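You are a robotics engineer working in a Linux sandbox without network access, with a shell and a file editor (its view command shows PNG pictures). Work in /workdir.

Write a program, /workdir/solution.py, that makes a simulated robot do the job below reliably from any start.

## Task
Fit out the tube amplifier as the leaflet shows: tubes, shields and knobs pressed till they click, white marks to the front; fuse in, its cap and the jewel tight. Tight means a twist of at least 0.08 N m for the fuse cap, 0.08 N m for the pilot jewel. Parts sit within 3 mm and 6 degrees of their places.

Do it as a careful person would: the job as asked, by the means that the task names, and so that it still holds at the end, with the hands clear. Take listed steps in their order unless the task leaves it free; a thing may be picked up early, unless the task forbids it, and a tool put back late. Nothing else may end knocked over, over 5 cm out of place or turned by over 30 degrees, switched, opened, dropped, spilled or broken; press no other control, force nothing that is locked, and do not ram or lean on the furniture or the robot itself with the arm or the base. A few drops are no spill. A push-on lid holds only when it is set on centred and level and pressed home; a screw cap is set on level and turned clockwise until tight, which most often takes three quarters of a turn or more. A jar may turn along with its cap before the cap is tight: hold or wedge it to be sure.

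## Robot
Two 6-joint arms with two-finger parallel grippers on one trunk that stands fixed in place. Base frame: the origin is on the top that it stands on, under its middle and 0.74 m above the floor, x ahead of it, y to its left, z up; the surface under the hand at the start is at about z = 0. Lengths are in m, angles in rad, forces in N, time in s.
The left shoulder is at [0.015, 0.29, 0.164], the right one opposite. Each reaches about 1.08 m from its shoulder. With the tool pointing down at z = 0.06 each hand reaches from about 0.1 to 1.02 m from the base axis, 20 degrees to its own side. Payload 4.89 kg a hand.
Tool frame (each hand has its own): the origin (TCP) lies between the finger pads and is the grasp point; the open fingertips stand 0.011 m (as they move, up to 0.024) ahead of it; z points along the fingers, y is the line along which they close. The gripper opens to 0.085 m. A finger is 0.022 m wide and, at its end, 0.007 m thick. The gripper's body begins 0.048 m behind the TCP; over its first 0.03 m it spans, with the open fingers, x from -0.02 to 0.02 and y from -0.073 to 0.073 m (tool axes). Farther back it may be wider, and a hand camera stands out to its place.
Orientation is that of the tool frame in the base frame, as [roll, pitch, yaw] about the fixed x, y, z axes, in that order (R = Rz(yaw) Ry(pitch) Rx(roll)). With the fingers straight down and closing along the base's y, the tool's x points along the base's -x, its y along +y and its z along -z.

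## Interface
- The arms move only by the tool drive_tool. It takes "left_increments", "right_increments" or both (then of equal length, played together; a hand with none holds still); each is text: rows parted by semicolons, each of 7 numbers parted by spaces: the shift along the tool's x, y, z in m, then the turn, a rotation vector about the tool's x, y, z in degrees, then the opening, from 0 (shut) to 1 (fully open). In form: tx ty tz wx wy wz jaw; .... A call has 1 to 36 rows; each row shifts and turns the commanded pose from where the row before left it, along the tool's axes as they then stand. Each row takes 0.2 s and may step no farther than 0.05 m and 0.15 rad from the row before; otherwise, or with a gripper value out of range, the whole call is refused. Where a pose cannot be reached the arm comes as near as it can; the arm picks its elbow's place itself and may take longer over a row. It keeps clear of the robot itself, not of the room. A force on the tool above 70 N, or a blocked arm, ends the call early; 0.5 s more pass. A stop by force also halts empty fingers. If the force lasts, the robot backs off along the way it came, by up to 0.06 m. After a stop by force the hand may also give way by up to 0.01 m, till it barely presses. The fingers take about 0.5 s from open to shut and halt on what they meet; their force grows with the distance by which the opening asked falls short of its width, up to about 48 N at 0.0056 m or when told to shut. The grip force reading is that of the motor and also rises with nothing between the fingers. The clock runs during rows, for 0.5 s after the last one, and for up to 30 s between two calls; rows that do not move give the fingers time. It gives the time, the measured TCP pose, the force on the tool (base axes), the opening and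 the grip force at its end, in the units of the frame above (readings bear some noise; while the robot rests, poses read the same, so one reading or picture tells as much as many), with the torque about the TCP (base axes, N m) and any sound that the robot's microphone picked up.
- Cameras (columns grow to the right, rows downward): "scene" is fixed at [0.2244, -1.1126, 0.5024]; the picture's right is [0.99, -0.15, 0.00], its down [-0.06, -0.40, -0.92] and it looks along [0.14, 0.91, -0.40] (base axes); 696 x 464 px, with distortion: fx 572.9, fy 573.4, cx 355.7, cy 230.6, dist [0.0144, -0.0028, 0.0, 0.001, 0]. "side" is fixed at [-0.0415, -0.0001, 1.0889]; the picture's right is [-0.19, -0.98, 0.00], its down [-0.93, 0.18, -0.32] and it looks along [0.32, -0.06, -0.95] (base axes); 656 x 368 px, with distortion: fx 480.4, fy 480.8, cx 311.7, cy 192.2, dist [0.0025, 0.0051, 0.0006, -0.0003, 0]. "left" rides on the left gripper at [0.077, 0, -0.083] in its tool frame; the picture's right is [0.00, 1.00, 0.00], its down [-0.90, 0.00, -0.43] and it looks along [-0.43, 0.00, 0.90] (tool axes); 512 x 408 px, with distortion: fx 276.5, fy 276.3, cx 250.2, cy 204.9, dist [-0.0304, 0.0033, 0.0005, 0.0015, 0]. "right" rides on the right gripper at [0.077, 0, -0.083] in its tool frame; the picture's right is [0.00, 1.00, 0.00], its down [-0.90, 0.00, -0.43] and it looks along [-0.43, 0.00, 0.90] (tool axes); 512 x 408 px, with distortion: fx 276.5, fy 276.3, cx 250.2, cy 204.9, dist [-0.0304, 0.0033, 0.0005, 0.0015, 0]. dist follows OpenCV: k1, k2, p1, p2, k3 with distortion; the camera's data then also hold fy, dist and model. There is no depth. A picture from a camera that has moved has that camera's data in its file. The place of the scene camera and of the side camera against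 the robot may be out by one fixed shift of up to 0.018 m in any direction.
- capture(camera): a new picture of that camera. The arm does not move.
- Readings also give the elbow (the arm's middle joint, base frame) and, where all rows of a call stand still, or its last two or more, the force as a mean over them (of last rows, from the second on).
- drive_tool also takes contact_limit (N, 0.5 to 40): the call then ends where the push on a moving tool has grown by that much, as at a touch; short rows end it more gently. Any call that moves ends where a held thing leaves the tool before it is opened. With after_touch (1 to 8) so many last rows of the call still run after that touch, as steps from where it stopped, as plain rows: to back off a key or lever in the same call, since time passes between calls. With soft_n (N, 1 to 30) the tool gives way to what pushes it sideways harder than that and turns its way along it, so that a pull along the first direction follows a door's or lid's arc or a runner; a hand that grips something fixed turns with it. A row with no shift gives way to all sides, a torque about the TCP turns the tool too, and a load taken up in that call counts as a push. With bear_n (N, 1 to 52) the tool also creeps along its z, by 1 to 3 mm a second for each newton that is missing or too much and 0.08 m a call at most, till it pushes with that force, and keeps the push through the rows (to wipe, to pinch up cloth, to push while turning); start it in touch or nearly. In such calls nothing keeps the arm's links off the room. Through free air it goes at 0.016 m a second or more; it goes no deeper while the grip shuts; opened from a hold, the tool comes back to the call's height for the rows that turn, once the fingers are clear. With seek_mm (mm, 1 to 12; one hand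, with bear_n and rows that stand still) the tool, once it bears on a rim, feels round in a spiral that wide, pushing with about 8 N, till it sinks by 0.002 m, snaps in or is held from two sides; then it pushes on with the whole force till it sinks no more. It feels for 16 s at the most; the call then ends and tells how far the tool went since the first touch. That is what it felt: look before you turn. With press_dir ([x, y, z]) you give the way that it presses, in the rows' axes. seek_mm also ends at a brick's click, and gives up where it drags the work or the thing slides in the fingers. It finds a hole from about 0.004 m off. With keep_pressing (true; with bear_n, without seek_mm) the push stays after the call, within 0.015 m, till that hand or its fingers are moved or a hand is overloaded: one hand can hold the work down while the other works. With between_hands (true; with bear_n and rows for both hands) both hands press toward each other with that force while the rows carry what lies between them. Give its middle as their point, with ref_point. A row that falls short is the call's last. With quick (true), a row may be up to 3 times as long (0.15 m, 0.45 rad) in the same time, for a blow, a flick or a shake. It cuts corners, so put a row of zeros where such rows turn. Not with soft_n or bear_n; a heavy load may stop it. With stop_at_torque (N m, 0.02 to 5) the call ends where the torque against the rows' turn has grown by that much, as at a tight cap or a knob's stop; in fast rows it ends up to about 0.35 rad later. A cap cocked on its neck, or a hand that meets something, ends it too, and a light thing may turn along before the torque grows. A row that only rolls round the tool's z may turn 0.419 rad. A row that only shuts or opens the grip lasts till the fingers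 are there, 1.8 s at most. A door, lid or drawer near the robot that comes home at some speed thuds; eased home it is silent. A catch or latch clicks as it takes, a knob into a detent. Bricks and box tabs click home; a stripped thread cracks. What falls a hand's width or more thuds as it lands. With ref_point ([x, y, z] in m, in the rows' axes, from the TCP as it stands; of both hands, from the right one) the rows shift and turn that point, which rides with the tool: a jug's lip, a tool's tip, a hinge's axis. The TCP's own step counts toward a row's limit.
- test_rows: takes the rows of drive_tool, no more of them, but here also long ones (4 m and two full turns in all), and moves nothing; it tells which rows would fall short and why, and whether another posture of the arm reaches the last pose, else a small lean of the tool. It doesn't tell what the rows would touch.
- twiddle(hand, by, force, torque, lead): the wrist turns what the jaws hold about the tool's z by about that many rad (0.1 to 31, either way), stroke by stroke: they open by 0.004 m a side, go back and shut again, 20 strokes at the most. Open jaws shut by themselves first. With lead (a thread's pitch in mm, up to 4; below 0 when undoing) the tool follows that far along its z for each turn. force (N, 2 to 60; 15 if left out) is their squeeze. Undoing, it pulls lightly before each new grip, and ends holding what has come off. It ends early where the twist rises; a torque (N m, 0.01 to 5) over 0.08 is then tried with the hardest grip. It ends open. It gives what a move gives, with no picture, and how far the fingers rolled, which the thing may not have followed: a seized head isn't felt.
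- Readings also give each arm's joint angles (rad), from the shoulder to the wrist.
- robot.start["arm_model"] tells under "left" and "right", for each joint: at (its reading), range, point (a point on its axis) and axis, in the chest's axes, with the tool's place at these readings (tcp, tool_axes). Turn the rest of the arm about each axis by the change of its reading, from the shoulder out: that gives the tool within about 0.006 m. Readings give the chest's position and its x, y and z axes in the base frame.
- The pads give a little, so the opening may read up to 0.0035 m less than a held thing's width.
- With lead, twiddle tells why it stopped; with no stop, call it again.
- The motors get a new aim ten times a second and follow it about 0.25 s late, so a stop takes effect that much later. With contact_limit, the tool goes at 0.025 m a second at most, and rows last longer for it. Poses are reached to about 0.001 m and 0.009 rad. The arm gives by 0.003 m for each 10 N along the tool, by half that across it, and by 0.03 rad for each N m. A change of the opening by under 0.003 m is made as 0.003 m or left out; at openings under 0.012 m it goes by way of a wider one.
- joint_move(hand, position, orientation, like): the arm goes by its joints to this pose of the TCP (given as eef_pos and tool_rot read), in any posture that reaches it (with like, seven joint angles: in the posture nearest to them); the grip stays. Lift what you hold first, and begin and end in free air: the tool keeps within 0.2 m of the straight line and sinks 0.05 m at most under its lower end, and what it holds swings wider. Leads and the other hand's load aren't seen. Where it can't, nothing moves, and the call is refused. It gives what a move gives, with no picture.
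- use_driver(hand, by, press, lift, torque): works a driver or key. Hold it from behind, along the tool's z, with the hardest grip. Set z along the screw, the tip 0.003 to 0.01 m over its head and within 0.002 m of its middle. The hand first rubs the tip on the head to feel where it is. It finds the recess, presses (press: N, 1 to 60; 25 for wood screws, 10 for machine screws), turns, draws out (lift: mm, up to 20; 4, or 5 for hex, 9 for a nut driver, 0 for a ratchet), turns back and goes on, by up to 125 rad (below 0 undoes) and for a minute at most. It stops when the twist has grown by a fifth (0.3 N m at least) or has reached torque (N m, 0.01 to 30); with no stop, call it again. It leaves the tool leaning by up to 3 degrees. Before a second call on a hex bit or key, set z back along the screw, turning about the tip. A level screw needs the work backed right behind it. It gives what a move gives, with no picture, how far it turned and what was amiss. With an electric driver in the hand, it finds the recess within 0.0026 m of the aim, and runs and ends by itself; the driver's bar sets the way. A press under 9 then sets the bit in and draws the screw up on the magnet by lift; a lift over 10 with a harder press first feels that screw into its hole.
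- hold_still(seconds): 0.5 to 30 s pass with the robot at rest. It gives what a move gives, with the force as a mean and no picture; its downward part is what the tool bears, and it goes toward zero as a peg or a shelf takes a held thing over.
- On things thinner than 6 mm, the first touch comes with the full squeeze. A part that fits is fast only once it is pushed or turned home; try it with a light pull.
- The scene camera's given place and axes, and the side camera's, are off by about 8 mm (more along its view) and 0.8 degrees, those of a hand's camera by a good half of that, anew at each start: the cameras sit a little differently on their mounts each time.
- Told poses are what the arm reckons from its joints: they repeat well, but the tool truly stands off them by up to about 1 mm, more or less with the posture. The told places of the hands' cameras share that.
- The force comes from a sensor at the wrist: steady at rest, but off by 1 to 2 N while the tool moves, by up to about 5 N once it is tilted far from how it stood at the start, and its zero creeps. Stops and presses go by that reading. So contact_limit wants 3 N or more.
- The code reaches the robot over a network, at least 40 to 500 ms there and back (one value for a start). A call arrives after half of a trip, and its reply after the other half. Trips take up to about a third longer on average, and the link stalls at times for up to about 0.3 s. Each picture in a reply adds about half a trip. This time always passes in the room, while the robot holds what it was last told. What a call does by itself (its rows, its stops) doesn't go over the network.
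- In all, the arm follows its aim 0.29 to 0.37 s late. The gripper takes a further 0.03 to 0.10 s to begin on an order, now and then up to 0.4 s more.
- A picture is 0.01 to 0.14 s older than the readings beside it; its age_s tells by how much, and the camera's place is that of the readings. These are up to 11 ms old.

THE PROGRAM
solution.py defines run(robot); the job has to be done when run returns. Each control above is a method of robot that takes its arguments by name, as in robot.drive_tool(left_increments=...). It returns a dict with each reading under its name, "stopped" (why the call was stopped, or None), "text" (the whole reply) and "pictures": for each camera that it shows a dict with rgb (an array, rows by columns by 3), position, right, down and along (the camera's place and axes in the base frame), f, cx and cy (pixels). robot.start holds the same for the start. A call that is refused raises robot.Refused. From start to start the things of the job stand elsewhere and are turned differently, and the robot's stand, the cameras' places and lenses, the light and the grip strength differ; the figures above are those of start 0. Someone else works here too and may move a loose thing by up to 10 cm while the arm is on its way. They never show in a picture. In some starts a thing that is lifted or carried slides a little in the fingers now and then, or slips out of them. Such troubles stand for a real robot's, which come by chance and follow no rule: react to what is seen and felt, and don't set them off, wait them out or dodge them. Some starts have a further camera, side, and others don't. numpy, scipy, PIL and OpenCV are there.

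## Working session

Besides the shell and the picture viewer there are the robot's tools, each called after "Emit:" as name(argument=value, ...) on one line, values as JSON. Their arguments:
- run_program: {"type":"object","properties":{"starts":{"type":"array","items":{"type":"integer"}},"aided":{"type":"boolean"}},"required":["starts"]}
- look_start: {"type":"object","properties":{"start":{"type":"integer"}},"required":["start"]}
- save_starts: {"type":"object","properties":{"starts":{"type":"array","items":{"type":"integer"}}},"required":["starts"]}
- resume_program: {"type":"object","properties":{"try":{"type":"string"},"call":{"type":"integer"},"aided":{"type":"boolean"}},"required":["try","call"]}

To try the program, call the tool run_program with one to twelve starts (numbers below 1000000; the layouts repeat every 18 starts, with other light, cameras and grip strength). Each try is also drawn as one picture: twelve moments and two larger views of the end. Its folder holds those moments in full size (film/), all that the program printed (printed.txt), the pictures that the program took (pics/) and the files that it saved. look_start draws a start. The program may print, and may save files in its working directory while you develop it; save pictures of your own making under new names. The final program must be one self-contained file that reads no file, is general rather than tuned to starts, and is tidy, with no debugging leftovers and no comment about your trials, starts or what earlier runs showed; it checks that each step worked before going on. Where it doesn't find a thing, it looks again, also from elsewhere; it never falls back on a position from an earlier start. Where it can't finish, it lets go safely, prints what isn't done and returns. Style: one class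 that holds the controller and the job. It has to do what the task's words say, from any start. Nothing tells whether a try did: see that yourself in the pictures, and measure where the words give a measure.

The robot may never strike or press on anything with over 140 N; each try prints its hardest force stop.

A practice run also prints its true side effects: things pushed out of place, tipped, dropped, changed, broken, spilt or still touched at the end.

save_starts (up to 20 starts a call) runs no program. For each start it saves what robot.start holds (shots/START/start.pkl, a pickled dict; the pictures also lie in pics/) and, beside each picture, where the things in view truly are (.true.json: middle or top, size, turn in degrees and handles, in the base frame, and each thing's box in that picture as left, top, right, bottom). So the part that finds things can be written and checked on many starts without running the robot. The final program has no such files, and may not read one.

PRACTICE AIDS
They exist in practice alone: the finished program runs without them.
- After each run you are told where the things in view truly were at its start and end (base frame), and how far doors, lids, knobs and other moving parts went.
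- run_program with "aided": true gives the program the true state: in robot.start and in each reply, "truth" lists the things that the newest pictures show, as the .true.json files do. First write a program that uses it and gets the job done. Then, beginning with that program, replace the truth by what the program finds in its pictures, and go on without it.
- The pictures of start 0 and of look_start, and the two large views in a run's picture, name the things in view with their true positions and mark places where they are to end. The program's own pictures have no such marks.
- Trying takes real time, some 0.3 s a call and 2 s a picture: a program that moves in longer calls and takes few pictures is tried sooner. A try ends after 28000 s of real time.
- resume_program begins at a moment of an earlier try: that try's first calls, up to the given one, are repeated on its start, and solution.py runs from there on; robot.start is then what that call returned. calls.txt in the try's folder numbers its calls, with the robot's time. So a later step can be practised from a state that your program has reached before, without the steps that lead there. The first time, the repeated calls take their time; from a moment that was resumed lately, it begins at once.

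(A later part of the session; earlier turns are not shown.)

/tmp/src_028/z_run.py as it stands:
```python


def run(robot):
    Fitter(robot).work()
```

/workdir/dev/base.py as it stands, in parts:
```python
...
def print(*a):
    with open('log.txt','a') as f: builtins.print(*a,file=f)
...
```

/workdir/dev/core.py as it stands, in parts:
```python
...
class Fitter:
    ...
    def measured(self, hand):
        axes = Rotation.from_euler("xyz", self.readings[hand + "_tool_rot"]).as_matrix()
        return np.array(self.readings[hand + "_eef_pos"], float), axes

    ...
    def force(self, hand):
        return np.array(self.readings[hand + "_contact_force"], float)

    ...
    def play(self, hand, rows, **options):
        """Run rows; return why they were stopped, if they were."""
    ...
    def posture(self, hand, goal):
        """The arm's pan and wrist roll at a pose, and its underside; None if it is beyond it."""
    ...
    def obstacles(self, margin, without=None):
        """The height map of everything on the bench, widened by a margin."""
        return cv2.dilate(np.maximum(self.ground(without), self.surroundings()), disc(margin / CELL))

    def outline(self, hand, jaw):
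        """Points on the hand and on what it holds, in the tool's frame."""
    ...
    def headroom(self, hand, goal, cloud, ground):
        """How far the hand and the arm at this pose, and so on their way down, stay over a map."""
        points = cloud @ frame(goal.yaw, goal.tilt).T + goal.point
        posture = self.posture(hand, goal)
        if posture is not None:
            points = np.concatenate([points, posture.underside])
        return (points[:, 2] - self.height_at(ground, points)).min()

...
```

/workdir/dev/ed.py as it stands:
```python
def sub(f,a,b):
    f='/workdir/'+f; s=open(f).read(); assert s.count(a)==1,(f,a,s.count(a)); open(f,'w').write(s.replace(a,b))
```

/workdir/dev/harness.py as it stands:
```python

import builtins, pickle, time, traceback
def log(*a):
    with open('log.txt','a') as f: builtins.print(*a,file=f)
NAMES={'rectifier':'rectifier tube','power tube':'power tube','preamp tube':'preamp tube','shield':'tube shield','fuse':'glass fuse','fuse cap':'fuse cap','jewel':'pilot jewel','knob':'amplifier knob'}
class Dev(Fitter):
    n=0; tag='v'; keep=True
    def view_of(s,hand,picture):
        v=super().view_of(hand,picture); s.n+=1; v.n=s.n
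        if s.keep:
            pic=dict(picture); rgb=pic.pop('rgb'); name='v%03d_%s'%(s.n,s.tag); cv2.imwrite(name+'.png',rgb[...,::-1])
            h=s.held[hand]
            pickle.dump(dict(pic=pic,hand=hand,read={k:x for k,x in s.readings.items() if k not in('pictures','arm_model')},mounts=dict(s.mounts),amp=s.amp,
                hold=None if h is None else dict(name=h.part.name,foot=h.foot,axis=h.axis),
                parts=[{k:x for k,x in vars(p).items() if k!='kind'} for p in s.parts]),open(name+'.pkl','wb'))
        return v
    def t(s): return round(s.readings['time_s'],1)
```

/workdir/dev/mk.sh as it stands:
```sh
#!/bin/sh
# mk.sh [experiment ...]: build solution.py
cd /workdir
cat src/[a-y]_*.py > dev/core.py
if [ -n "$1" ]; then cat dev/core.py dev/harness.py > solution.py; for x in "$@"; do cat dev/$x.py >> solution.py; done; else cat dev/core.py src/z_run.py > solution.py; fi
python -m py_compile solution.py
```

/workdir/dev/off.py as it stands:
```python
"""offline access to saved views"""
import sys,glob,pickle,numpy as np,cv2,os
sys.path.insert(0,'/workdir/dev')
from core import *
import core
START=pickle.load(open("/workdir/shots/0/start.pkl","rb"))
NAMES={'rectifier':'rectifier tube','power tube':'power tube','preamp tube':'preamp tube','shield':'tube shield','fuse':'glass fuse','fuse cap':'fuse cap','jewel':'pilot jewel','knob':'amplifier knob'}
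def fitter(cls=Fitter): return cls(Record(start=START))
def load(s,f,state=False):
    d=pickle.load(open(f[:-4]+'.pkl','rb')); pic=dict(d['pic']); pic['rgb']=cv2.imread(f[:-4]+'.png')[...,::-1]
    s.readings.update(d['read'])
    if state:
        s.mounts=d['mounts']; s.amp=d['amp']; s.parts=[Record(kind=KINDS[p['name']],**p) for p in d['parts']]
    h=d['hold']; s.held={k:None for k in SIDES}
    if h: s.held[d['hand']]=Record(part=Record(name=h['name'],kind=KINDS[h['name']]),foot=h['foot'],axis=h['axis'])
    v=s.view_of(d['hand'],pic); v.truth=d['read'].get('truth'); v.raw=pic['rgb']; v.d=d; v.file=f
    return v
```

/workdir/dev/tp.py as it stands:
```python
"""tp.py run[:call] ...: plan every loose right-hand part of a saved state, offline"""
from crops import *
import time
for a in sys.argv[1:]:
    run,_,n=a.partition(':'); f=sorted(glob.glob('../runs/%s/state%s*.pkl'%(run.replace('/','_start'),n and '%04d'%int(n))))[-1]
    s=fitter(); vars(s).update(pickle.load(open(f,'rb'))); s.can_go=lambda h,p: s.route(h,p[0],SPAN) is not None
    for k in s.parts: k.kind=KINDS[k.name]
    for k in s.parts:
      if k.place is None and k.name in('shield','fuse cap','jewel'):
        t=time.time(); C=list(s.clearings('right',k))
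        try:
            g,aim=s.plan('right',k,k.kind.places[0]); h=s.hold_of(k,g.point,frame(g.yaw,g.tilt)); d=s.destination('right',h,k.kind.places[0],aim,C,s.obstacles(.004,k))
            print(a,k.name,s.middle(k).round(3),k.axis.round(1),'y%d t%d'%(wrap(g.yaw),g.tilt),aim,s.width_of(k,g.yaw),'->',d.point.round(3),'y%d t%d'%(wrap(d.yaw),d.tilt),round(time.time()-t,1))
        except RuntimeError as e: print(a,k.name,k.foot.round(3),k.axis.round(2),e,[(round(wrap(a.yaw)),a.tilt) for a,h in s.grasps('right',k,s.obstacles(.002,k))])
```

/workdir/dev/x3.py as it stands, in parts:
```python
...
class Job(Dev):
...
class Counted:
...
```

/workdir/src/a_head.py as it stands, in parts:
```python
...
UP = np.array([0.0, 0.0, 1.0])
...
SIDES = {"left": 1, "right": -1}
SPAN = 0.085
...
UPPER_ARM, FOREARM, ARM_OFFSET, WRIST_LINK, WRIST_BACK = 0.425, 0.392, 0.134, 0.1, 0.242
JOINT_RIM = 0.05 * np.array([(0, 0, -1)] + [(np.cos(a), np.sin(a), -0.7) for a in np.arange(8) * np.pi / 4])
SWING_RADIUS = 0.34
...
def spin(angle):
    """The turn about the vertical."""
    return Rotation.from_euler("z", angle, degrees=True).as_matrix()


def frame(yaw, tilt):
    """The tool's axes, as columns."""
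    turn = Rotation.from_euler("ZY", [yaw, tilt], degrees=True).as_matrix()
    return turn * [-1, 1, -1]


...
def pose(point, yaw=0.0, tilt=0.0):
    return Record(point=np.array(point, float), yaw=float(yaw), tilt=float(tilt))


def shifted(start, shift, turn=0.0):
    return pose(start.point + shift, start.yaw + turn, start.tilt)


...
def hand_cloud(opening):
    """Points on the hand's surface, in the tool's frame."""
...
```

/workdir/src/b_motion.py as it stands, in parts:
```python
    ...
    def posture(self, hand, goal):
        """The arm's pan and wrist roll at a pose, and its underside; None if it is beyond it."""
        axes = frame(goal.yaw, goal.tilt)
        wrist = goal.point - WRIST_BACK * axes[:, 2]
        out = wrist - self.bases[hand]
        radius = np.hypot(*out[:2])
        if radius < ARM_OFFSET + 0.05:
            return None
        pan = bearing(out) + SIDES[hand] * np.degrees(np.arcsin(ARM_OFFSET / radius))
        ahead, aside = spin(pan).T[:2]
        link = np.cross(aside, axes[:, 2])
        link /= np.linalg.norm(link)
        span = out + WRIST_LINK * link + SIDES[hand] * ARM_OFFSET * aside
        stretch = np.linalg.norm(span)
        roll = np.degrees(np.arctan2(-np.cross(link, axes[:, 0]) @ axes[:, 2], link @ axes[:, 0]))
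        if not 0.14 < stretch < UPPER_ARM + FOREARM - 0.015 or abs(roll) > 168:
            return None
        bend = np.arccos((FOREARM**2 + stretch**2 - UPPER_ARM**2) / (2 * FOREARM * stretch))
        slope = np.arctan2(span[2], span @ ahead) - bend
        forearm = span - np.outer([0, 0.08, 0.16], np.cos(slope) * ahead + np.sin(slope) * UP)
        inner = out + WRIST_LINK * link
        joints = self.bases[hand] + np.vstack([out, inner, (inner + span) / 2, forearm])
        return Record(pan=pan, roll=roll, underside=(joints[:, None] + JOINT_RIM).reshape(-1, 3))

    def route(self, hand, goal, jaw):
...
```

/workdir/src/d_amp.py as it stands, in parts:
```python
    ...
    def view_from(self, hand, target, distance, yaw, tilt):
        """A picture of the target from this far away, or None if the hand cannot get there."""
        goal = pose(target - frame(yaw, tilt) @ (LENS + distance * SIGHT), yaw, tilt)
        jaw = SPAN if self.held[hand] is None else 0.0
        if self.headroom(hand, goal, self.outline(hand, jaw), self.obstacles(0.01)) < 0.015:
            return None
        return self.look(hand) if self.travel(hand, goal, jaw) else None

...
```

```bash
cd /workdir/dev; cat > a.py <<'E'
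from off import *
import json
np.set_printoptions(suppress=True,precision=4,linewidth=200)
s=fitter()
g=pose([.4078,-.2532,.0953],150,70)
p=s.posture('right',g); print(p.pan,p.roll); print(p.underside[::9]+[0,0,.05])
m=START['arm_model']['right']; 
for k in m: print(k,np.array(m[k]) if not isinstance(m[k],dict) else m[k])
q=np.array([0.646, 0.681, 0.0, 2.578, 4.075, 2.62, -2.466])
pts=np.array(m['point'],float); ax=np.array(m['axis'],float); tcp=np.array(m['tcp'],float)
for i in range(len(q)):
    R=Rotation.from_rotvec(ax[i]*(q[i]-m['at'][i])).as_matrix()
    pts[i+1:]=(pts[i+1:]-pts[i])@R.T+pts[i]; ax[i+1:]=ax[i+1:]@R.T; tcp=(tcp-pts[i])@R.T+pts[i]
print(pts+START['chest position'],ax,tcp+START['chest position'])
E
python a.py; sed -n 137,146p ../runs/032_start78/log.txt
```

```text
36.84722809767013 141.34672869173804
[[ 0.2109 -0.1395  0.1781]
 [ 0.1565 -0.1802  0.1047]
 [ 0.1967 -0.2339  0.1047]
 [ 0.2369 -0.2875  0.1047]
 [ 0.2445 -0.2817  0.1841]
 [ 0.2522 -0.276   0.2635]]
at [-0.2262 -0.2124  0.      1.8839  1.674   1.5732 -0.2269]
range [[-2.9671  2.9671]
 [-1.6581  1.9548]
 [ 0.      0.    ]
 [ 0.0349  2.8623]
 [-1.1519  4.7648]
 [-2.9671  2.9671]
 [-3.0543  3.0543]]
point [[ 0.06   -0.42    0.    ]
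 [ 0.0909 -0.2855  0.    ]
 [ 0.0909 -0.2855  0.    ]
 [-0.0257 -0.3931  0.4155]
 [ 0.3543 -0.4805  0.376 ]
 [ 0.3828 -0.3568  0.376 ]
 [ 0.4804 -0.3795  0.2763]]
axis [[ 0.      0.      1.    ]
 [ 0.2242  0.9745  0.    ]
 [ 0.      0.      0.    ]
 [ 0.2242  0.9745  0.    ]
 [-0.2242 -0.9745  0.    ]
 [-0.9745  0.2242 -0.0024]
 [ 0.0018 -0.0029 -1.    ]]
slides [False False False False False False False]
tcp [ 0.4807 -0.3799  0.1342]
tool_axes [[-1.     -0.0008 -0.0018]
 [-0.0008  1.     -0.0029]
 [ 0.0018 -0.0029 -1.    ]]
[[ 0.06   -0.42    0.1639]
 [-0.0231 -0.3098  0.1639]
 [-0.0231 -0.3098  0.1639]
 [ 0.2695 -0.2533  0.4941]
 [ 0.2327 -0.281   0.1049]
 [ 0.1563 -0.1796  0.1049]
 [ 0.2922 -0.1857  0.1436]] [[ 0.      0.      1.    ]
 [-0.602   0.7984  0.    ]
 [ 0.      0.      0.    ]
 [-0.602   0.7984  0.    ]
 [ 0.602  -0.7984 -0.    ]
 [-0.5471 -0.4125 -0.7283]
 [ 0.8118 -0.4738 -0.3414]] [ 0.4075 -0.253   0.095 ]
 586.0 #387 survey right amp [ 0.3097  0.0494 -0.1147]
       shield foot[ 285.6 -193.8   27. ] ax[1. 0. 0.] mark None sc 0.89
       knob foot[ 249.1 -250.8   12. ] ax[0. 0. 1.] mark None sc 0.81
       fuse cap foot[ 352.1 -225.1   12. ] ax[0. 0. 1.] mark None sc 0.80
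       knob foot[ 309.1 -250.8   12. ] ax[0. 0. 1.] mark None sc 0.80
       knob foot[ 187.  -263.5   12. ] ax[0. 0. 1.] mark None sc 0.80
       knob foot[ 224.8 -175.2   12. ] ax[0. 0. 1.] mark None sc 0.78
       jewel foot[ 406.7 -333.1   22. ] ax[-0. -0. -1.] mark None sc 0.69
 586.0 #387 FIT shield foot[ 285.6 -193.8   27. ] ax[1. 0. 0.] mark None sc 0.89 (-0.002, -0.056)
 609.7 #399    end v56 1.22 cos 0.66
```

```bash
cd /workdir/runs/032_start78; grep -n "^ *37[01]\|^ *369" calls.txt | cut -c1-3000; ls | head -30; ls film
```

```text
369:369 549.2 s test_rows
370:370 555.2 s drive_tool
371:371 555.4 s test_rows
calls.txt
film
film.png
log.txt
pics
printed.txt
solution.py
state0026.pkl
state0072.pkl
state0124.pkl
state0171.pkl
state0200.pkl
state0230.pkl
state0282.pkl
state0312.pkl
state0342.pkl
state0387.pkl
state0455.pkl
state0482.pkl
state0576.pkl
state0752.pkl
state0831.pkl
state0884.pkl
state0939.pkl
v001_v.pkl
v001_v.png
v006_survey.pkl
v006_survey.png
v007_survey.pkl
v007_survey.png
00_0s.png
01_52s.png
02_109s.png
03_153s.png
04_243s.png
05_378s.png
06_586s.png
07_763s.png
08_942s.png
09_1103s.png
10_1358s.png
11_1664s.png
```

View /workdir/runs/033_start78/side.png

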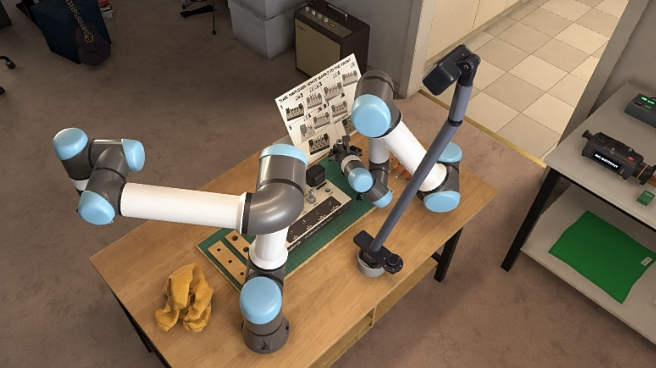

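```bash
cd /workdir/dev; ls ../runs/033_start78/pics; cat > a.py <<'E'
from off import *
import json
np.set_printoptions(suppress=True,precision=4,linewidth=200)
f=sorted(glob.glob('../runs/033_start78/pics/*scene.json'))[-1]; c=json.load(open(f)); print(c)
im=cv2.imread('../runs/033_start78/scene.png'); S=4; im=cv2.resize(im,None,fx=S,fy=S,interpolation=cv2.INTER_CUBIC)
A=np.array([c['right'],c['down'],c['along']]).T; P=np.array(c['position'])
def pr(p): l=(np.array(p)-P)@A; return (l[:2]/l[2]*c['f']+[c['cx'],c['cy']])*S+S/2, c['f']/l[2]*S
w1=np.array([0.2369,-0.2875,0.1047]); w2=np.array([0.1565,-0.1802,0.1047]); w3=np.array([0.2109,-0.1395,0.1781]); a1=np.array([.602,-.7984,0]); a2=np.array([-.5471,-.4125,-.7283]); a3=np.array([0.8118,-0.4738,-0.3414])
for p,r,col in [(w1,.04,(0,0,255)),(w1+.05*a1,.04,(0,255,0)),(w2,.04,(0,0,255)),(w2+.05*a2,.04,(0,255,0)),(w3,.04,(0,0,255)),(w3-.05*a3,.04,(0,255,0)),([.4078,-.2532,.095],.005,(0,255,255)),([.187,-.2635,.031],.01,(0,255,255)),([.309,-.25,.031],.01,(0,255,255))]:
    q,k=pr(p); cv2.circle(im,tuple(q.astype(int)),int(r*k),col,1)
cv2.imwrite('/tmp/m.png',im[150*S:380*S,170*S:450*S])
E
rm -f /tmp/m.png; python a.py
```

```text
416_scene.json
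416_scene.png
417_side.json
417_side.png
{'position': [0.2615, -0.9509, 0.5981], 'right': [0.9972, -0.0744, 0.0], 'down': [-0.0372, -0.4994, -0.8656], 'along': [0.0644, 0.8632, -0.5008], 'f': 534.6, 'cx': 355.7, 'cy': 230.6, 'fy': 535.1, 'dist': [0.0144, -0.0028, 0.0, 0.001, 0], 'model': 'radial', 'age_s': 0.09}
```

View /tmp/m.png

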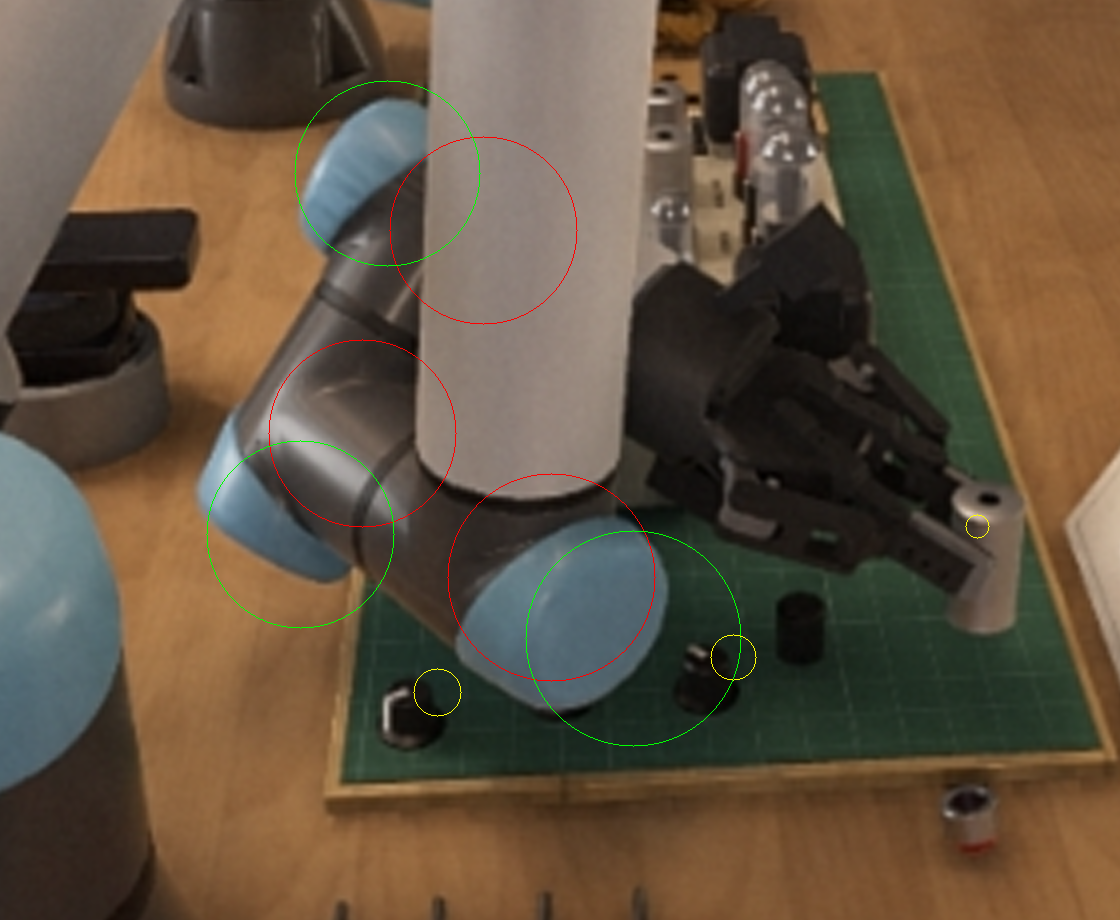

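```bash
cd /workdir/dev; cat > x5.py <<'E'

def run(robot):
    s=Job(Counted(robot)); h='right'; s.jaws[h]=0
    g=pose([.4105,-.2482,.1],150,70)
    for z in np.arange(.1,.052,-.003):
        r=s.play(h,s.rows(h,[pose([.4105,-.2482,z],150,70)],step=.003)+[([0.]*6,(np.array([.4105,-.2482,z]),frame(150,70)))])
        log(round(z,3),s.measured(h)[0],s.force(h),s.readings['right_joint angles'],r)
        if r: break
    for c in ('scene','side'): cv2.imwrite(c+'.png',robot.capture(camera=c)['pictures'][c]['rgb'][...,::-1])
E
sh mk.sh x3 x5
cat > a.py <<'E'
from off import *
np.set_printoptions(suppress=True,precision=4,linewidth=200)
s=fitter(); o=pickle.load(open('../runs/033_start78/self.pkl','rb'))
B=s.bases['right']; print(B)
rows=[]
def segd(P,a,b):
    d=b-a; t=np.clip((P-a)@d/(d@d),0,1); return np.linalg.norm(P-a-t[:,None]*d,axis=1)
for pt,yaw,tilt,t in o:
    if 'at its end' in t: continue
    g=pose(pt,yaw,tilt); p=s.posture('right',g); ax=frame(yaw,tilt); P=hand_cloud(0.)@ax.T+pt
    ahead,aside=spin(p.pan).T[:2]
    wrist=pt-WRIST_BACK*ax[:,2]; link=np.cross(aside,ax[:,2]); link/=np.linalg.norm(link)
    span=wrist-B+WRIST_LINK*link-ARM_OFFSET*aside; st=np.linalg.norm(span)
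    bend=np.arccos((FOREARM**2+st**2-UPPER_ARM**2)/(2*FOREARM*st)); slope=np.arctan2(span[2],span@ahead)-bend
    fd=np.cos(slope)*ahead+np.sin(slope)*UP; elbow=B+span-FOREARM*fd
    d=[segd(P,B*[1,1,0],B+.03*UP).min(), segd(P,B,B+.17*aside).min(), segd(P,B+.138*aside,elbow+.138*aside).min(), segd(P,elbow,B+span).min()]
    W=np.array([wrist,wrist+WRIST_LINK*link,wrist+.1*ax[:,2]])
    d+=[segd(W,B+.138*aside,elbow+.138*aside).min(),segd(W,B,B+.17*aside).min(),st]
    rows.append(d+['body' in t])
R=np.array(rows); bad=R[:,-1]>0
for k,n in enumerate(['base','shoulder','upper','fore','w-upper','w-shoulder','stretch']):
    print(n,'ok min',np.sort(R[~bad,k])[:6],'bad',np.percentile(R[bad,k],[0,25,50,75,100]))
lim=R[~bad].min(0)
un=bad&(R[:,:-1]>lim[:-1]+.005).all(1); print(un.sum(),bad.sum()); print(R[un])
np.save('/tmp/R.npy',R)
E
python a.py
```

```text
[ 0.06   -0.42    0.1639]
base ok min [0.0804 0.0836 0.089  0.0894 0.0925 0.0946] bad [0.0462 0.0927 0.1148 0.1406 0.2586]
shoulder ok min [0.0777 0.0805 0.0806 0.0813 0.0844 0.0845] bad [0.0009 0.0402 0.0658 0.0792 0.2711]
upper ok min [0.0769 0.0836 0.0849 0.0866 0.0874 0.0876] bad [0.0004 0.0397 0.0695 0.0856 0.288 ]
fore ok min [0.0401 0.0432 0.0456 0.0471 0.0486 0.0488] bad [0.0534 0.133  0.1461 0.1638 0.1918]
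w-upper ok min [0.1411 0.1421 0.1431 0.1444 0.1466 0.147 ] bad [0.0673 0.1372 0.1721 0.1962 0.2975]
w-shoulder ok min [0.153  0.1541 0.1551 0.1565 0.1589 0.1594] bad [0.0657 0.142  0.1716 0.1964 0.3425]
stretch ok min [0.153  0.1541 0.1551 0.1565 0.1589 0.1594] bad [0.1408 0.1817 0.2224 0.2779 0.3612]
11 98
[[0.2586 0.2711 0.288  0.054  0.2975 0.3425 0.3425 1.    ]
 [0.0887 0.083  0.1033 0.0808 0.1829 0.1751 0.2011 1.    ]
 [0.1495 0.0852 0.0852 0.1736 0.1923 0.1916 0.2568 1.    ]
 [0.1133 0.086  0.0871 0.1339 0.1904 0.1894 0.2589 1.    ]
 [0.14   0.085  0.0851 0.152  0.1514 0.1606 0.1641 1.    ]
 [0.1104 0.0838 0.0996 0.1392 0.2256 0.2246 0.3073 1.    ]
 [0.1731 0.1253 0.1257 0.1616 0.1754 0.1904 0.1904 1.    ]
 [0.1865 0.1096 0.1218 0.1795 0.1963 0.1992 0.2142 1.    ]
 [0.1323 0.0873 0.0873 0.1513 0.209  0.209  0.2851 1.    ]
 [0.1408 0.0834 0.0855 0.1638 0.1958 0.1955 0.2686 1.    ]
 [0.0959 0.1039 0.1132 0.091  0.1986 0.1927 0.218  1.    ]]
```

Emit:
resume_program(try="032_start78", call=370)

```text
start 78: the program ran to its end; ended at 566 s after 10 calls; force stops 0; side effects: amp shield is still touched; amp knob is still touched; picture: runs/034_start78/film.png
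truly, at the start (base frame, m): rectifier tube middle [0.26, 0.355, 0.052], turned -40.0 degrees; power tube middle [0.39, 0.355, 0.06], turned -150.0 degrees; power tube middle [0.325, 0.355, 0.06], turned -65.0 degrees; preamp tube middle [0.39, 0.285, 0.04], turned -90.0 degrees; tube shield middle [0.425, -0.175, 0.04], turned -90.0 degrees; preamp tube middle [0.325, 0.285, 0.04], turned -90.0 degrees; tube shield middle [0.359, -0.175, 0.04], turned -90.0 degrees; preamp tube middle [0.26, 0.285, 0.04], turned -90.0 degrees; tube shield middle [0.312, -0.182, 0.027], turned 0.0 degrees; fuse cap middle [0.352, -0.225, 0.025], turned -91.0 degrees; pilot jewel middle [0.408, -0.334, 0.011], turned 180.0 degrees; amplifier knob middle [0.225, -0.175, 0.022], turned -55.0 degrees; amplifier knob middle [0.31, -0.25, 0.022], turned -140.0 degrees; amplifier knob middle [0.249, -0.25, 0.022], turned -20.0 degrees; amplifier knob middle [0.188, -0.263, 0.022], turned -64.0 degrees; amplifier leaflet middle [0.585, -0.34, 0.133], turned -90.0 degrees
truly, at the end (base frame, m): rectifier tube middle [0.366, 0.106, 0.105], turned -91.0 degrees; power tube middle [0.366, -0.006, 0.113], turned -88.0 degrees; power tube middle [0.366, 0.05, 0.113], turned -89.0 degrees; preamp tube middle [0.308, -0.006, 0.096], turned -124.0 degrees; tube shield middle [0.308, 0.106, 0.102], turned -90.0 degrees; tube shield middle [0.308, 0.05, 0.102], turned -135.0 degrees; tube shield middle [0.424, -0.256, 0.075], turned -162.0 degrees; fuse cap middle [0.352, -0.225, 0.025], turned -91.0 degrees; pilot jewel middle [0.408, -0.334, 0.011], turned 180.0 degrees; amplifier knob middle [0.225, -0.175, 0.022], turned -55.0 degrees; amplifier knob middle [0.31, -0.25, 0.022], turned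 -140.0 degrees; amplifier knob middle [0.188, -0.263, 0.022], turned -64.0 degrees; amplifier leaflet middle [0.585, -0.34, 0.133], turned -90.0 degrees; orange patch plug middle [0.278, -0.389, 0.007], turned 11.0 degrees; orange patch plug middle [0.242, -0.389, 0.007], turned 172.0 degrees; red patch plug middle [0.203, -0.389, 0.007], turned 8.0 degrees
```

```bash
cd /workdir; cut -c1-250 runs/034_start78/log.txt
```

```text
0.1 [ 0.4105 -0.2486  0.1001] [-0.6 -0.8  0.8] [0.651, 0.653, 0.0, 2.571, 4.032, 2.62, -2.45] None
0.097 [ 0.4103 -0.2485  0.0967] [-1.4 -0.7  1. ] [0.651, 0.667, 0.0, 2.569, 4.046, 2.62, -2.452] None
0.094 [ 0.4103 -0.2489  0.0944] [-1.6 -0.2  0.9] [0.651, 0.677, 0.0, 2.567, 4.054, 2.62, -2.452] None
0.091 [ 0.4103 -0.2489  0.0912] [-0.2 -1.   0.8] [0.651, 0.691, 0.0, 2.566, 4.067, 2.62, -2.452] None
0.088 [ 0.4101 -0.2488  0.0875] [-1.3 -0.8  0.4] [0.651, 0.705, 0.0, 2.562, 4.077, 2.62, -2.452] None
0.085 [ 0.4104 -0.2488  0.0853] [-0.5 -0.8  0.3] [0.651, 0.716, 0.0, 2.562, 4.086, 2.62, -2.452] None
0.082 [ 0.4104 -0.2484  0.0837] [-1.1 -0.9  1.1] [0.651, 0.726, 0.0, 2.559, 4.098, 2.62, -2.45] None
 565.2 #8     {} [ 410.6 -248.4   84.6] y149.8 F [-0.9 -0.5  0.4] Tz 0.08 earm on something outside); the commanded pose is now the measured one 
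0.079 [ 0.4106 -0.2484  0.0846] [-0.9 -0.5  0.4] [0.651, 0.728, 0.0, 2.557, 4.105, 2.62, -2.45] stopped in row 2 (right hand): the arm was blocked (forearm on something outside); the commanded pose is now the measured one
```

```bash
cd /workdir/runs/032_start85; grep -n "TROUBLE" -B7 -A1 log.txt | cut -c1-330 | tail -50; cat printed.txt | tail
```

```text
197-1152.3 #695     {'bear_n': 4, 'stop_at_torque': 0.2} [ 301.9 -230.3   97.9] y-25.5 F [  2.6 -10.    1.9] Tz 0.06  
198-1168.0 #703     {'bear_n': 4, 'stop_at_torque': 0.2} [ 302.1 -230.5   97.8] y-25.2 F [ 0.1 -6.1  6. ] Tz 0.15  
199-1180.3 #711    tighten True strokes 22 zero 0.03 Tz 0.31 turn 15.0
200-1183.6 #713 DONE jewel
201-1183.6 #713 FIT knob foot[ 188.2 -398.6   12. ] ax[0. 0. 1.] mark None sc 0.78 (-0.06, 0.093)
202-1190.8 #717    mark v70 exam 160.3/0.47 | truth d[ 0.2  1.2 -0.5] mark 160 T0
203-1190.8 #717  examined knob foot[ 188.2 -398.6   12. ] ax[0. 0. 1.] mark 160.3 sc 0.78 | truth d[ 0.2  0.4 -0.5] mark 160 T0
204:1190.8 #821 TROUBLE RuntimeError('there is no way to take the knob') ['                 ~~~~~~~~~^^^^^^^^^^^^^^^^^^^', "    c=time.process_time(); n=s.robot.n; g,aim=super().plan(h,p,place); s.L(' plan',p.name,place,ps(g),aim,'cpu %.1f calls %d'%(time.process_time()-c,s.robot.n-n)); return g,aim", '  File "solution.py", line
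205-1225.5 #833 survey right amp [ 0.3104 -0.0987 -0.1381]
--
283-1586.7 #1071     {'bear_n': 25} [ 249.8 -189.5  112.7] y-0.3 F [-6.3 -3.7 26.5] Tz 0.0  
284-1588.6 #1072     {'bear_n': 33} [ 249.9 -189.7  111.5] y-0.3 F [-8.4 -4.3 30.6] Tz 0.01  CLICK
285-1594.7 #1078    mark v97 align -178.2/0.55 | truth d[-0.   1.3  0. ] mark -178 T0
286-1594.7 #1078 DONE knob
287-1594.7 #1078 FIT knob foot[ 188.  -397.9   12. ] ax[0. 0. 1.] mark None sc 0.81 (-0.06, 0.093)
288-1600.8 #1081    mark v98 exam 159.2/0.43 | truth d[-0.   1.1 -0.5] mark 160 T0
289-1600.8 #1081  examined knob foot[ 188.  -397.9   12. ] ax[0. 0. 1.] mark 159.2 sc 0.81 | truth d[-0.   1.1 -0.5] mark 160 T0
290:1600.8 #1185 TROUBLE RuntimeError('there is no way to take the knob') ['                 ~~~~~~~~~^^^^^^^^^^^^^^^^^^^', "    c=time.process_time(); n=s.robot.n; g,aim=super().plan(h,p,place); s.L(' plan',p.name,place,ps(g),aim,'cpu %.1f calls %d'%(time.process_time()-c,s.robot.n-n)); return g,aim", '  File "solution.py", lin
291-1635.9 #1196 survey right amp [ 0.3103 -0.0969 -0.2442]
--
304-1688.5 #1236  plan knob (-0.06, 0.093) [ 422.  -516.    29.3] y-0 t0 home cpu 0.3 calls 2
305-1691.2 #1239    seen knob foot[ 421.2 -514.4    0. ] ax[-0. -0.  1.] mark -15.4 sc 0.84 | truth d[ 0.2  1.6 -0.5] mark -17 T0
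306-1691.2 #1239    mark v105 pick -15.1/0.59 | truth d[ 0.2  1.6 -0.5] mark -17 T0
307-1703.2 #1246  picked True open 0.0198 foot [-0.3  0.  28.9]
308-1703.2 #1247  insert [250.9  -3.6  98.4] y-166 t0
309-1703.2 #1249    !! heard: thud
310-1707.7 #1249     {} [ 454.3 -352.   302.5] y58.8 F [ 0.1 -0.4  0.2] Tz 0.01 e held thing left the tool; the commanded pose is now the measured one CLICK
311:1707.7 #1249 TROUBLE RuntimeError('a move was stopped: stopped in row 17 (right hand): the held thing left the tool; the commanded pose is now the measured one') ['           ~~~~~~~~~~~^^^^^^^^^^^^^^^^^', '    self.move(hand, poses)', '  File "solution.py", line 307, in move']
312-1725.3 #1261 survey right amp [ 0.3103 -0.0969 -0.2442]
Looking again, since there is no way to take the knob.
Looking again, since there is no way to take the knob.
Looking again, since a move was stopped: stopped in row 17 (right hand): the held thing left the tool; the commanded pose is now the measured one.
The amplifier is fitted out.
```

```bash
cd /workdir/dev; cat ed.py
cat > p.py <<'E'
from ed import sub
sub('a_head.py','JOINT_RIM = 0.05 * np.array([(0, 0, -1)] + [(np.cos(a), np.sin(a), -0.7) for a in np.arange(8) * np.pi / 4])',
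'''JOINT_RIM = np.array([(0, 0, -0.07)] + [(radius * np.cos(angle), radius * np.sin(angle), -depth)
                                        for angle in np.arange(8) * np.pi / 4
                                        for radius, depth in ((0.035, 0.068), (0.062, 0.045))])''')
sub('b_motion.py','''        forearm = span - np.outer([0, 0.08, 0.16], np.cos(slope) * ahead + np.sin(slope) * UP)
        inner = out + WRIST_LINK * link
        joints = self.bases[hand] + np.vstack([out, inner, (inner + span) / 2, forearm])
        return Record(pan=pan, roll=roll, underside=(joints[:, None] + JOINT_RIM).reshape(-1, 3))
''','''        forearm = span - np.outer([0, 0.08, 0.16, FOREARM], np.cos(slope) * ahead + np.sin(slope) * UP)
        inner = out + WRIST_LINK * link
        joints = self.bases[hand] + np.vstack([out, inner, (inner + span) / 2, forearm])
        shoulder = self.bases[hand] - SIDES[hand] * ARM_OFFSET * aside
        spine = [self.bases[hand] * [1, 1, 0], self.bases[hand], shoulder,
                 joints[-1] + shoulder - self.bases[hand]]
        return Record(pan=pan, roll=roll, spine=np.array(spine),
                      underside=(joints[:, None] + JOINT_RIM).reshape(-1, 3))

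    def cramped(self, hand, goal):
        """Whether the hand at a pose, or over it, is close to its own arm's column and shoulder."""
        for lift in (0.0, 0.05, 0.1):
            posture = self.posture(hand, shifted(goal, lift * UP))
            if posture is None:
                return True
            spine = np.linspace(posture.spine[:-1], posture.spine[1:], 16).reshape(-1, 1, 3)
            cloud = hand_cloud(SPAN)[::9] @ frame(goal.yaw, goal.tilt).T + goal.point + lift * UP
            if np.linalg.norm(cloud - spine, axis=-1).min() < 0.1:
                return True
        return False
''')
sub('d_amp.py','''        if self.headroom(hand, goal, self.outline(hand, jaw), self.obstacles(0.01)) < 0.015:
            return None
''','''        if self.cramped(hand, goal):
            return None
        if self.headroom(hand, goal, self.outline(hand, jaw), self.obstacles(0.01)) < 0.015:
            return None
''')
E
python p.py; sh mk.sh x3; python tp.py 032/73 032/74 032/84 032/78:342; cat vw.py; grep -n "TROUBLE" -B5 ../runs/032_start84/log.txt | cut -c1-200 | head -50
```

```text
def sub(f,a,b):
    f='/workdir/'+f; s=open(f).read(); assert s.count(a)==1,(f,a,s.count(a)); open(f,'w').write(s.replace(a,b))
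032/73 jewel [ 0.374 -0.346  0.023] [0. 0. 1.] y0 t0 home 0.021 -> [ 0.304 -0.131  0.099] y0 t0 0.5
032/73 fuse cap [ 0.452 -0.371  0.01 ] [0. 1. 0.] y-92 t-20 upright 0.021 -> [ 0.426 -0.255  0.034] y-89 t70 0.6
032/74 shield [ 0.434 -0.29   0.027] [-0.2  1.   0. ] y104 t-30 lying 0.03 -> [ 0.427 -0.471  0.029] y-59 t-30 0.8
032/74 jewel [ 0.457 -0.345  0.023] [0. 0. 1.] y-44 t0 home 0.021 -> [ 0.303 -0.183  0.099] y0 t0 0.4
032/74 fuse cap [ 0.411 -0.381  0.025] [0. 0. 1.] y0 t0 home 0.021 -> [0.302 0.081 0.119] y0 t0 0.6
032/84 shield [ 0.502 -0.147  0.027] [0.2 1.  0. ] y-14 t-20 lying 0.055 -> [ 0.456 -0.174  0.038] y-59 t0 1.1
032/84 jewel [ 0.441 -0.306  0.01 ] [0.2 1.  0. ] y80 t45 upright 0.021 -> [ 0.447 -0.29   0.027] y-29 t-45 0.6
032/84 fuse cap [ 0.511 -0.233  0.025] [0. 0. 1.] y0 t0 home 0.021 -> [0.35  0.231 0.119] y0 t0 0.5
032/78:342 shield [ 0.313 -0.193  0.027] [1. 0. 0.] y-180 t-20 upright 0.03 -> [ 0.426 -0.202  0.05 ] y-90 t70 0.9
032/78:342 fuse cap [ 0.352 -0.224  0.025] [0. 0. 1.] y-15 t0 home 0.021 -> [0.302 0.181 0.119] y0 t0 0.5
032/78:342 jewel [ 0.407 -0.333  0.011] [-0. -0. -1.] y74 t45 lying 0.021 -> [ 0.418 -0.276  0.039] y59 t-45 1.0
"""vw.py cols scale run:n ... : saved views, upright"""
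from crops import *
ims=[]
for a in sys.argv[3:]:
    run,n=a.split(':'); f=glob.glob('/workdir/runs/%s/v%03d_*.png'%(run.replace('/','_start'),int(n)))[0]
    im=cv2.resize(cv2.imread(f)[::-1,::-1],None,fx=float(sys.argv[2]),fy=float(sys.argv[2])); cv2.putText(im,a+os.path.basename(f)[4:-4],(3,12),0,.45,(255,255,0)); ims.append(im)
sheet(ims,int(sys.argv[1]))
125- 476.0 #350 DONE shield
126- 476.0 #350 FIT shield foot[ 495.5 -173.1   27. ] ax[0.24 0.97 0.  ] mark None sc 0.84 (-0.002, 0.056)
127- 484.9 #357    end v48 0.19 cos -0.66
128- 484.9 #357  examined shield foot[ 495.4 -173.9   27. ] ax[0.31 0.95 0.  ] mark None sc 0.62 | truth d[ 0.9 -0.7  0. ] mark -106 T90
129- 484.9 #359  plan shield (-0.002, 0.056) [ 500.9 -146.7   37.2] y-18 t-20 lying cpu 0.6 calls 2
130: 489.4 #362 TROUBLE RuntimeError('the shield is no longer where it was seen') ['    ~~~~~~~~~~^^^^^^^^^^^^^^^^^^^^^^^^^^^^^^^^^^^^^^^^^^', '    super().adopt(p,fits)', '  File "solution.py", line 
--
138-       fuse cap foot[ 511.5 -232.2   12. ] ax[0. 0. 1.] mark None sc 0.56
139- 502.8 #373 FIT shield foot[ 495.8 -173.    27. ] ax[0.24 0.97 0.  ] mark None sc 0.84 (-0.002, 0.056)
140- 514.6 #379    end v54 0.19 cos -0.66
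141- 514.6 #379  examined shield foot[ 495.1 -173.8   27. ] ax[0.31 0.95 0.  ] mark None sc 0.64 | truth d[ 0.6 -0.7  0. ] mark -106 T90
142- 514.6 #381  plan shield (-0.002, 0.056) [ 500.7 -146.7   37.2] y-18 t-20 lying cpu 0.6 calls 2
143: 519.1 #384 TROUBLE RuntimeError('the shield is no longer where it was seen') ['    ~~~~~~~~~~^^^^^^^^^^^^^^^^^^^^^^^^^^^^^^^^^^^^^^^^^^', '    super().adopt(p,fits)', '  File "solution.py", line 
--
151-       fuse cap foot[ 511.8 -232.6   12. ] ax[0. 0. 1.] mark None sc 0.56
152- 532.4 #395 FIT shield foot[ 495.5 -173.3   27. ] ax[0.24 0.97 0.  ] mark None sc 0.85 (-0.002, 0.056)
153- 544.5 #401    end v60 0.18 cos -0.66
154- 544.5 #401  examined shield foot[ 495.1 -174.1   27. ] ax[0.31 0.95 0.  ] mark None sc 0.62 | truth d[ 0.6 -1.   0. ] mark -106 T90
155- 544.5 #403  plan shield (-0.002, 0.056) [ 500.7 -147.    37.2] y-18 t-20 lying cpu 0.5 calls 2
156: 548.8 #406 TROUBLE RuntimeError('the shield is no longer where it was seen') ['    ~~~~~~~~~~^^^^^^^^^^^^^^^^^^^^^^^^^^^^^^^^^^^^^^^^^^', '    super().adopt(p,fits)', '  File "solution.py", line 
--
164-       fuse cap foot[ 511.4 -232.9   12. ] ax[0. 0. 1.] mark None sc 0.56
165- 562.1 #417 FIT shield foot[ 495.4 -173.3   27. ] ax[0.24 0.97 0.  ] mark None sc 0.85 (-0.002, 0.056)
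166- 573.5 #423    end v66 0.20 cos -0.66
167- 573.5 #423  examined shield foot[ 495.2 -173.7   27. ] ax[0.31 0.95 0.  ] mark None sc 0.61 | truth d[ 0.7 -0.6  0. ] mark -106 T90
168- 573.5 #425  plan shield (-0.002, 0.056) [ 500.7 -146.6   37.2] y-18 t-20 lying cpu 0.4 calls 2
169: 577.9 #428 TROUBLE RuntimeError('the shield is no longer where it was seen') ['    ~~~~~~~~~~^^^^^^^^^^^^^^^^^^^^^^^^^^^^^^^^^^^^^^^^^^', '    super().adopt(p,fits)', '  File "solution.py", line 
--
177-       fuse cap foot[ 511.7 -232.8   12. ] ax[0. 0. 1.] mark None sc 0.55
178- 591.1 #439 FIT shield foot[ 495.6 -173.    27. ] ax[0.24 0.97 0.  ] mark None sc 0.85 (-0.002, 0.056)
179- 603.0 #445    end v72 0.19 cos -0.67
180- 603.0 #445  examined shield foot[ 495.3 -173.9   27. ] ax[0.31 0.95 0.  ] mark None sc 0.63 | truth d[ 0.8 -0.8  0. ] mark -106 T90
181- 603.0 #447  plan shield (-0.002, 0.056) [ 500.8 -146.8   37.2] y-18 t-20 lying cpu 0.5 calls 2
182: 608.5 #451 TROUBLE RuntimeError('the shield is no longer where it was seen') ['    ~~~~~~~~~~^^^^^^^^^^^^^^^^^^^^^^^^^^^^^^^^^^^^^^^^^^', '    super().adopt(p,fits)', '  File "solution.py", line 
--
190-       fuse cap foot[ 511.1 -232.5   12. ] ax[0. 0. 1.] mark None sc 0.55
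191- 621.8 #462 FIT shield foot[ 495.6 -173.3   27. ] ax[0.24 0.97 0.  ] mark None sc 0.85 (-0.002, 0.056)
192- 633.2 #468    end v78 0.25 cos -0.66
193- 633.2 #468  examined shield foot[ 495.2 -173.7   27. ] ax[0.31 0.95 0.  ] mark None sc 0.64 | truth d[ 0.7 -0.5  0. ] mark -106 T90
194- 633.2 #470  plan shield (-0.002, 0.056) [ 500.8 -146.6   37.2] y-18 t-20 lying cpu 0.5 calls 2
195: 637.6 #473 TROUBLE RuntimeError('the shield is no longer where it was seen') ['    ~~~~~~~~~~^^^^^^^^^^^^^^^^^^^^^^^^^^^^^^^^^^^^^^^^^^', '    super().adopt(p,fits)', '  File "solution.py", line Traceback (most recent call last):
  File "/workdir/dev/p.py", line 2, in <module>
    sub('a_head.py','JOINT_RIM = 0.05 * np.array([(0, 0, -1)] + [(np.cos(a), np.sin(a), -0.7) for a in np.arange(8) * np.pi / 4])',
    ~~~^^^^^^^^^^^^^^^^^^^^^^^^^^^^^^^^^^^^^^^^^^^^^^^^^^^^^^^^^^^^^^^^^^^^^^^^^^^^^^^^^^^^^^^^^^^^^^^^^^^^^^^^^^^^^^^^^^^^^^^^^^^^
    '''JOINT_RIM = np.array([(0, 0, -0.07)] + [(radius * np.cos(angle), radius * np.sin(angle), -depth)
    ^^^^^^^^^^^^^^^^^^^^^^^^^^^^^^^^^^^^^^^^^^^^^^^^^^^^^^^^^^^^^^^^^^^^^^^^^^^^^^^^^^^^^^^^^^^^^^^^^^^
                                            for angle in np.arange(8) * np.pi / 4
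                                            ^^^^^^^^^^^^^^^^^^^^^^^^^^^^^^^^^^^^^
                                            for radius, depth in ((0.035, 0.068), (0.062, 0.045))])''')
                                            ^^^^^^^^^^^^^^^^^^^^^^^^^^^^^^^^^^^^^^^^^^^^^^^^^^^^^^^^^^^
  File "/workdir/dev/ed.py", line 2, in sub
    f='/workdir/'+f; s=open(f).read(); assert s.count(a)==1,(f,a,s.count(a)); open(f,'w').write(s.replace(a,b))
                       ~~~~^^^
FileNotFoundError: [Errno 2] No such file or directory: '/workdir/a_head.py'
```

```bash
cd /workdir/dev; cat > ed.py <<'E'
import glob
def sub(f,a,b):
    f=glob.glob('/workdir/src/%s_*'%f)[0] if len(f)==1 else '/workdir/'+f; s=open(f).read(); assert s.count(a)==1,(f,a,s.count(a)); open(f,'w').write(s.replace(a,b))
E
sed -i "s/'a_head.py'/'a'/;s/'b_motion.py'/'b'/;s/'d_amp.py'/'d'/" p.py; python p.py; sh mk.sh x3; python tp.py 032/73 032/74 032/84 032/78:342 | cut -c1-150; rm -f /tmp/m.png; python vw.py 3 0.8 032/84:46 032/84:47 032/84:48 032/84:49 032/84:50 032/84:51
```

```text
032/73 jewel [ 0.374 -0.346  0.023] [0. 0. 1.] y0 t0 home 0.021 -> [ 0.304 -0.131  0.099] y0 t0 0.4
032/73 fuse cap [ 0.452 -0.371  0.01 ] [0. 1. 0.] y-92 t-20 upright 0.021 -> [ 0.426 -0.255  0.034] y-89 t70 0.6
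032/74 shield [ 0.434 -0.29   0.027] [-0.2  1.   0. ] y104 t-30 lying 0.03 -> [ 0.427 -0.471  0.029] y-59 t-30 0.9
032/74 jewel [ 0.457 -0.345  0.023] [0. 0. 1.] y-44 t0 home 0.021 -> [ 0.303 -0.183  0.099] y0 t0 0.4
032/74 fuse cap [ 0.411 -0.381  0.025] [0. 0. 1.] y0 t0 home 0.021 -> [0.302 0.081 0.119] y0 t0 0.5
032/84 shield [ 0.502 -0.147  0.027] [0.2 1.  0. ] y-14 t-20 lying 0.055 -> [ 0.456 -0.174  0.038] y-59 t0 1.0
032/84 jewel [ 0.441 -0.306  0.01 ] [0.2 1.  0. ] y80 t45 upright 0.021 -> [ 0.447 -0.29   0.027] y-29 t-45 0.6
032/84 fuse cap [ 0.511 -0.233  0.025] [0. 0. 1.] y0 t0 home 0.021 -> [0.35  0.231 0.119] y0 t0 0.5
032/78:342 shield [ 0.313 -0.193  0.027] [1. 0. 0.] y-180 t-20 upright 0.03 -> [ 0.426 -0.202  0.05 ] y-90 t70 0.6
032/78:342 fuse cap [ 0.352 -0.224  0.025] [0. 0. 1.] y-15 t0 home 0.021 -> [0.302 0.181 0.119] y0 t0 0.5
032/78:342 jewel [ 0.407 -0.333  0.011] [-0. -0. -1.] y74 t45 lying 0.021 -> [ 0.418 -0.276  0.039] y59 t-45 1.1
```

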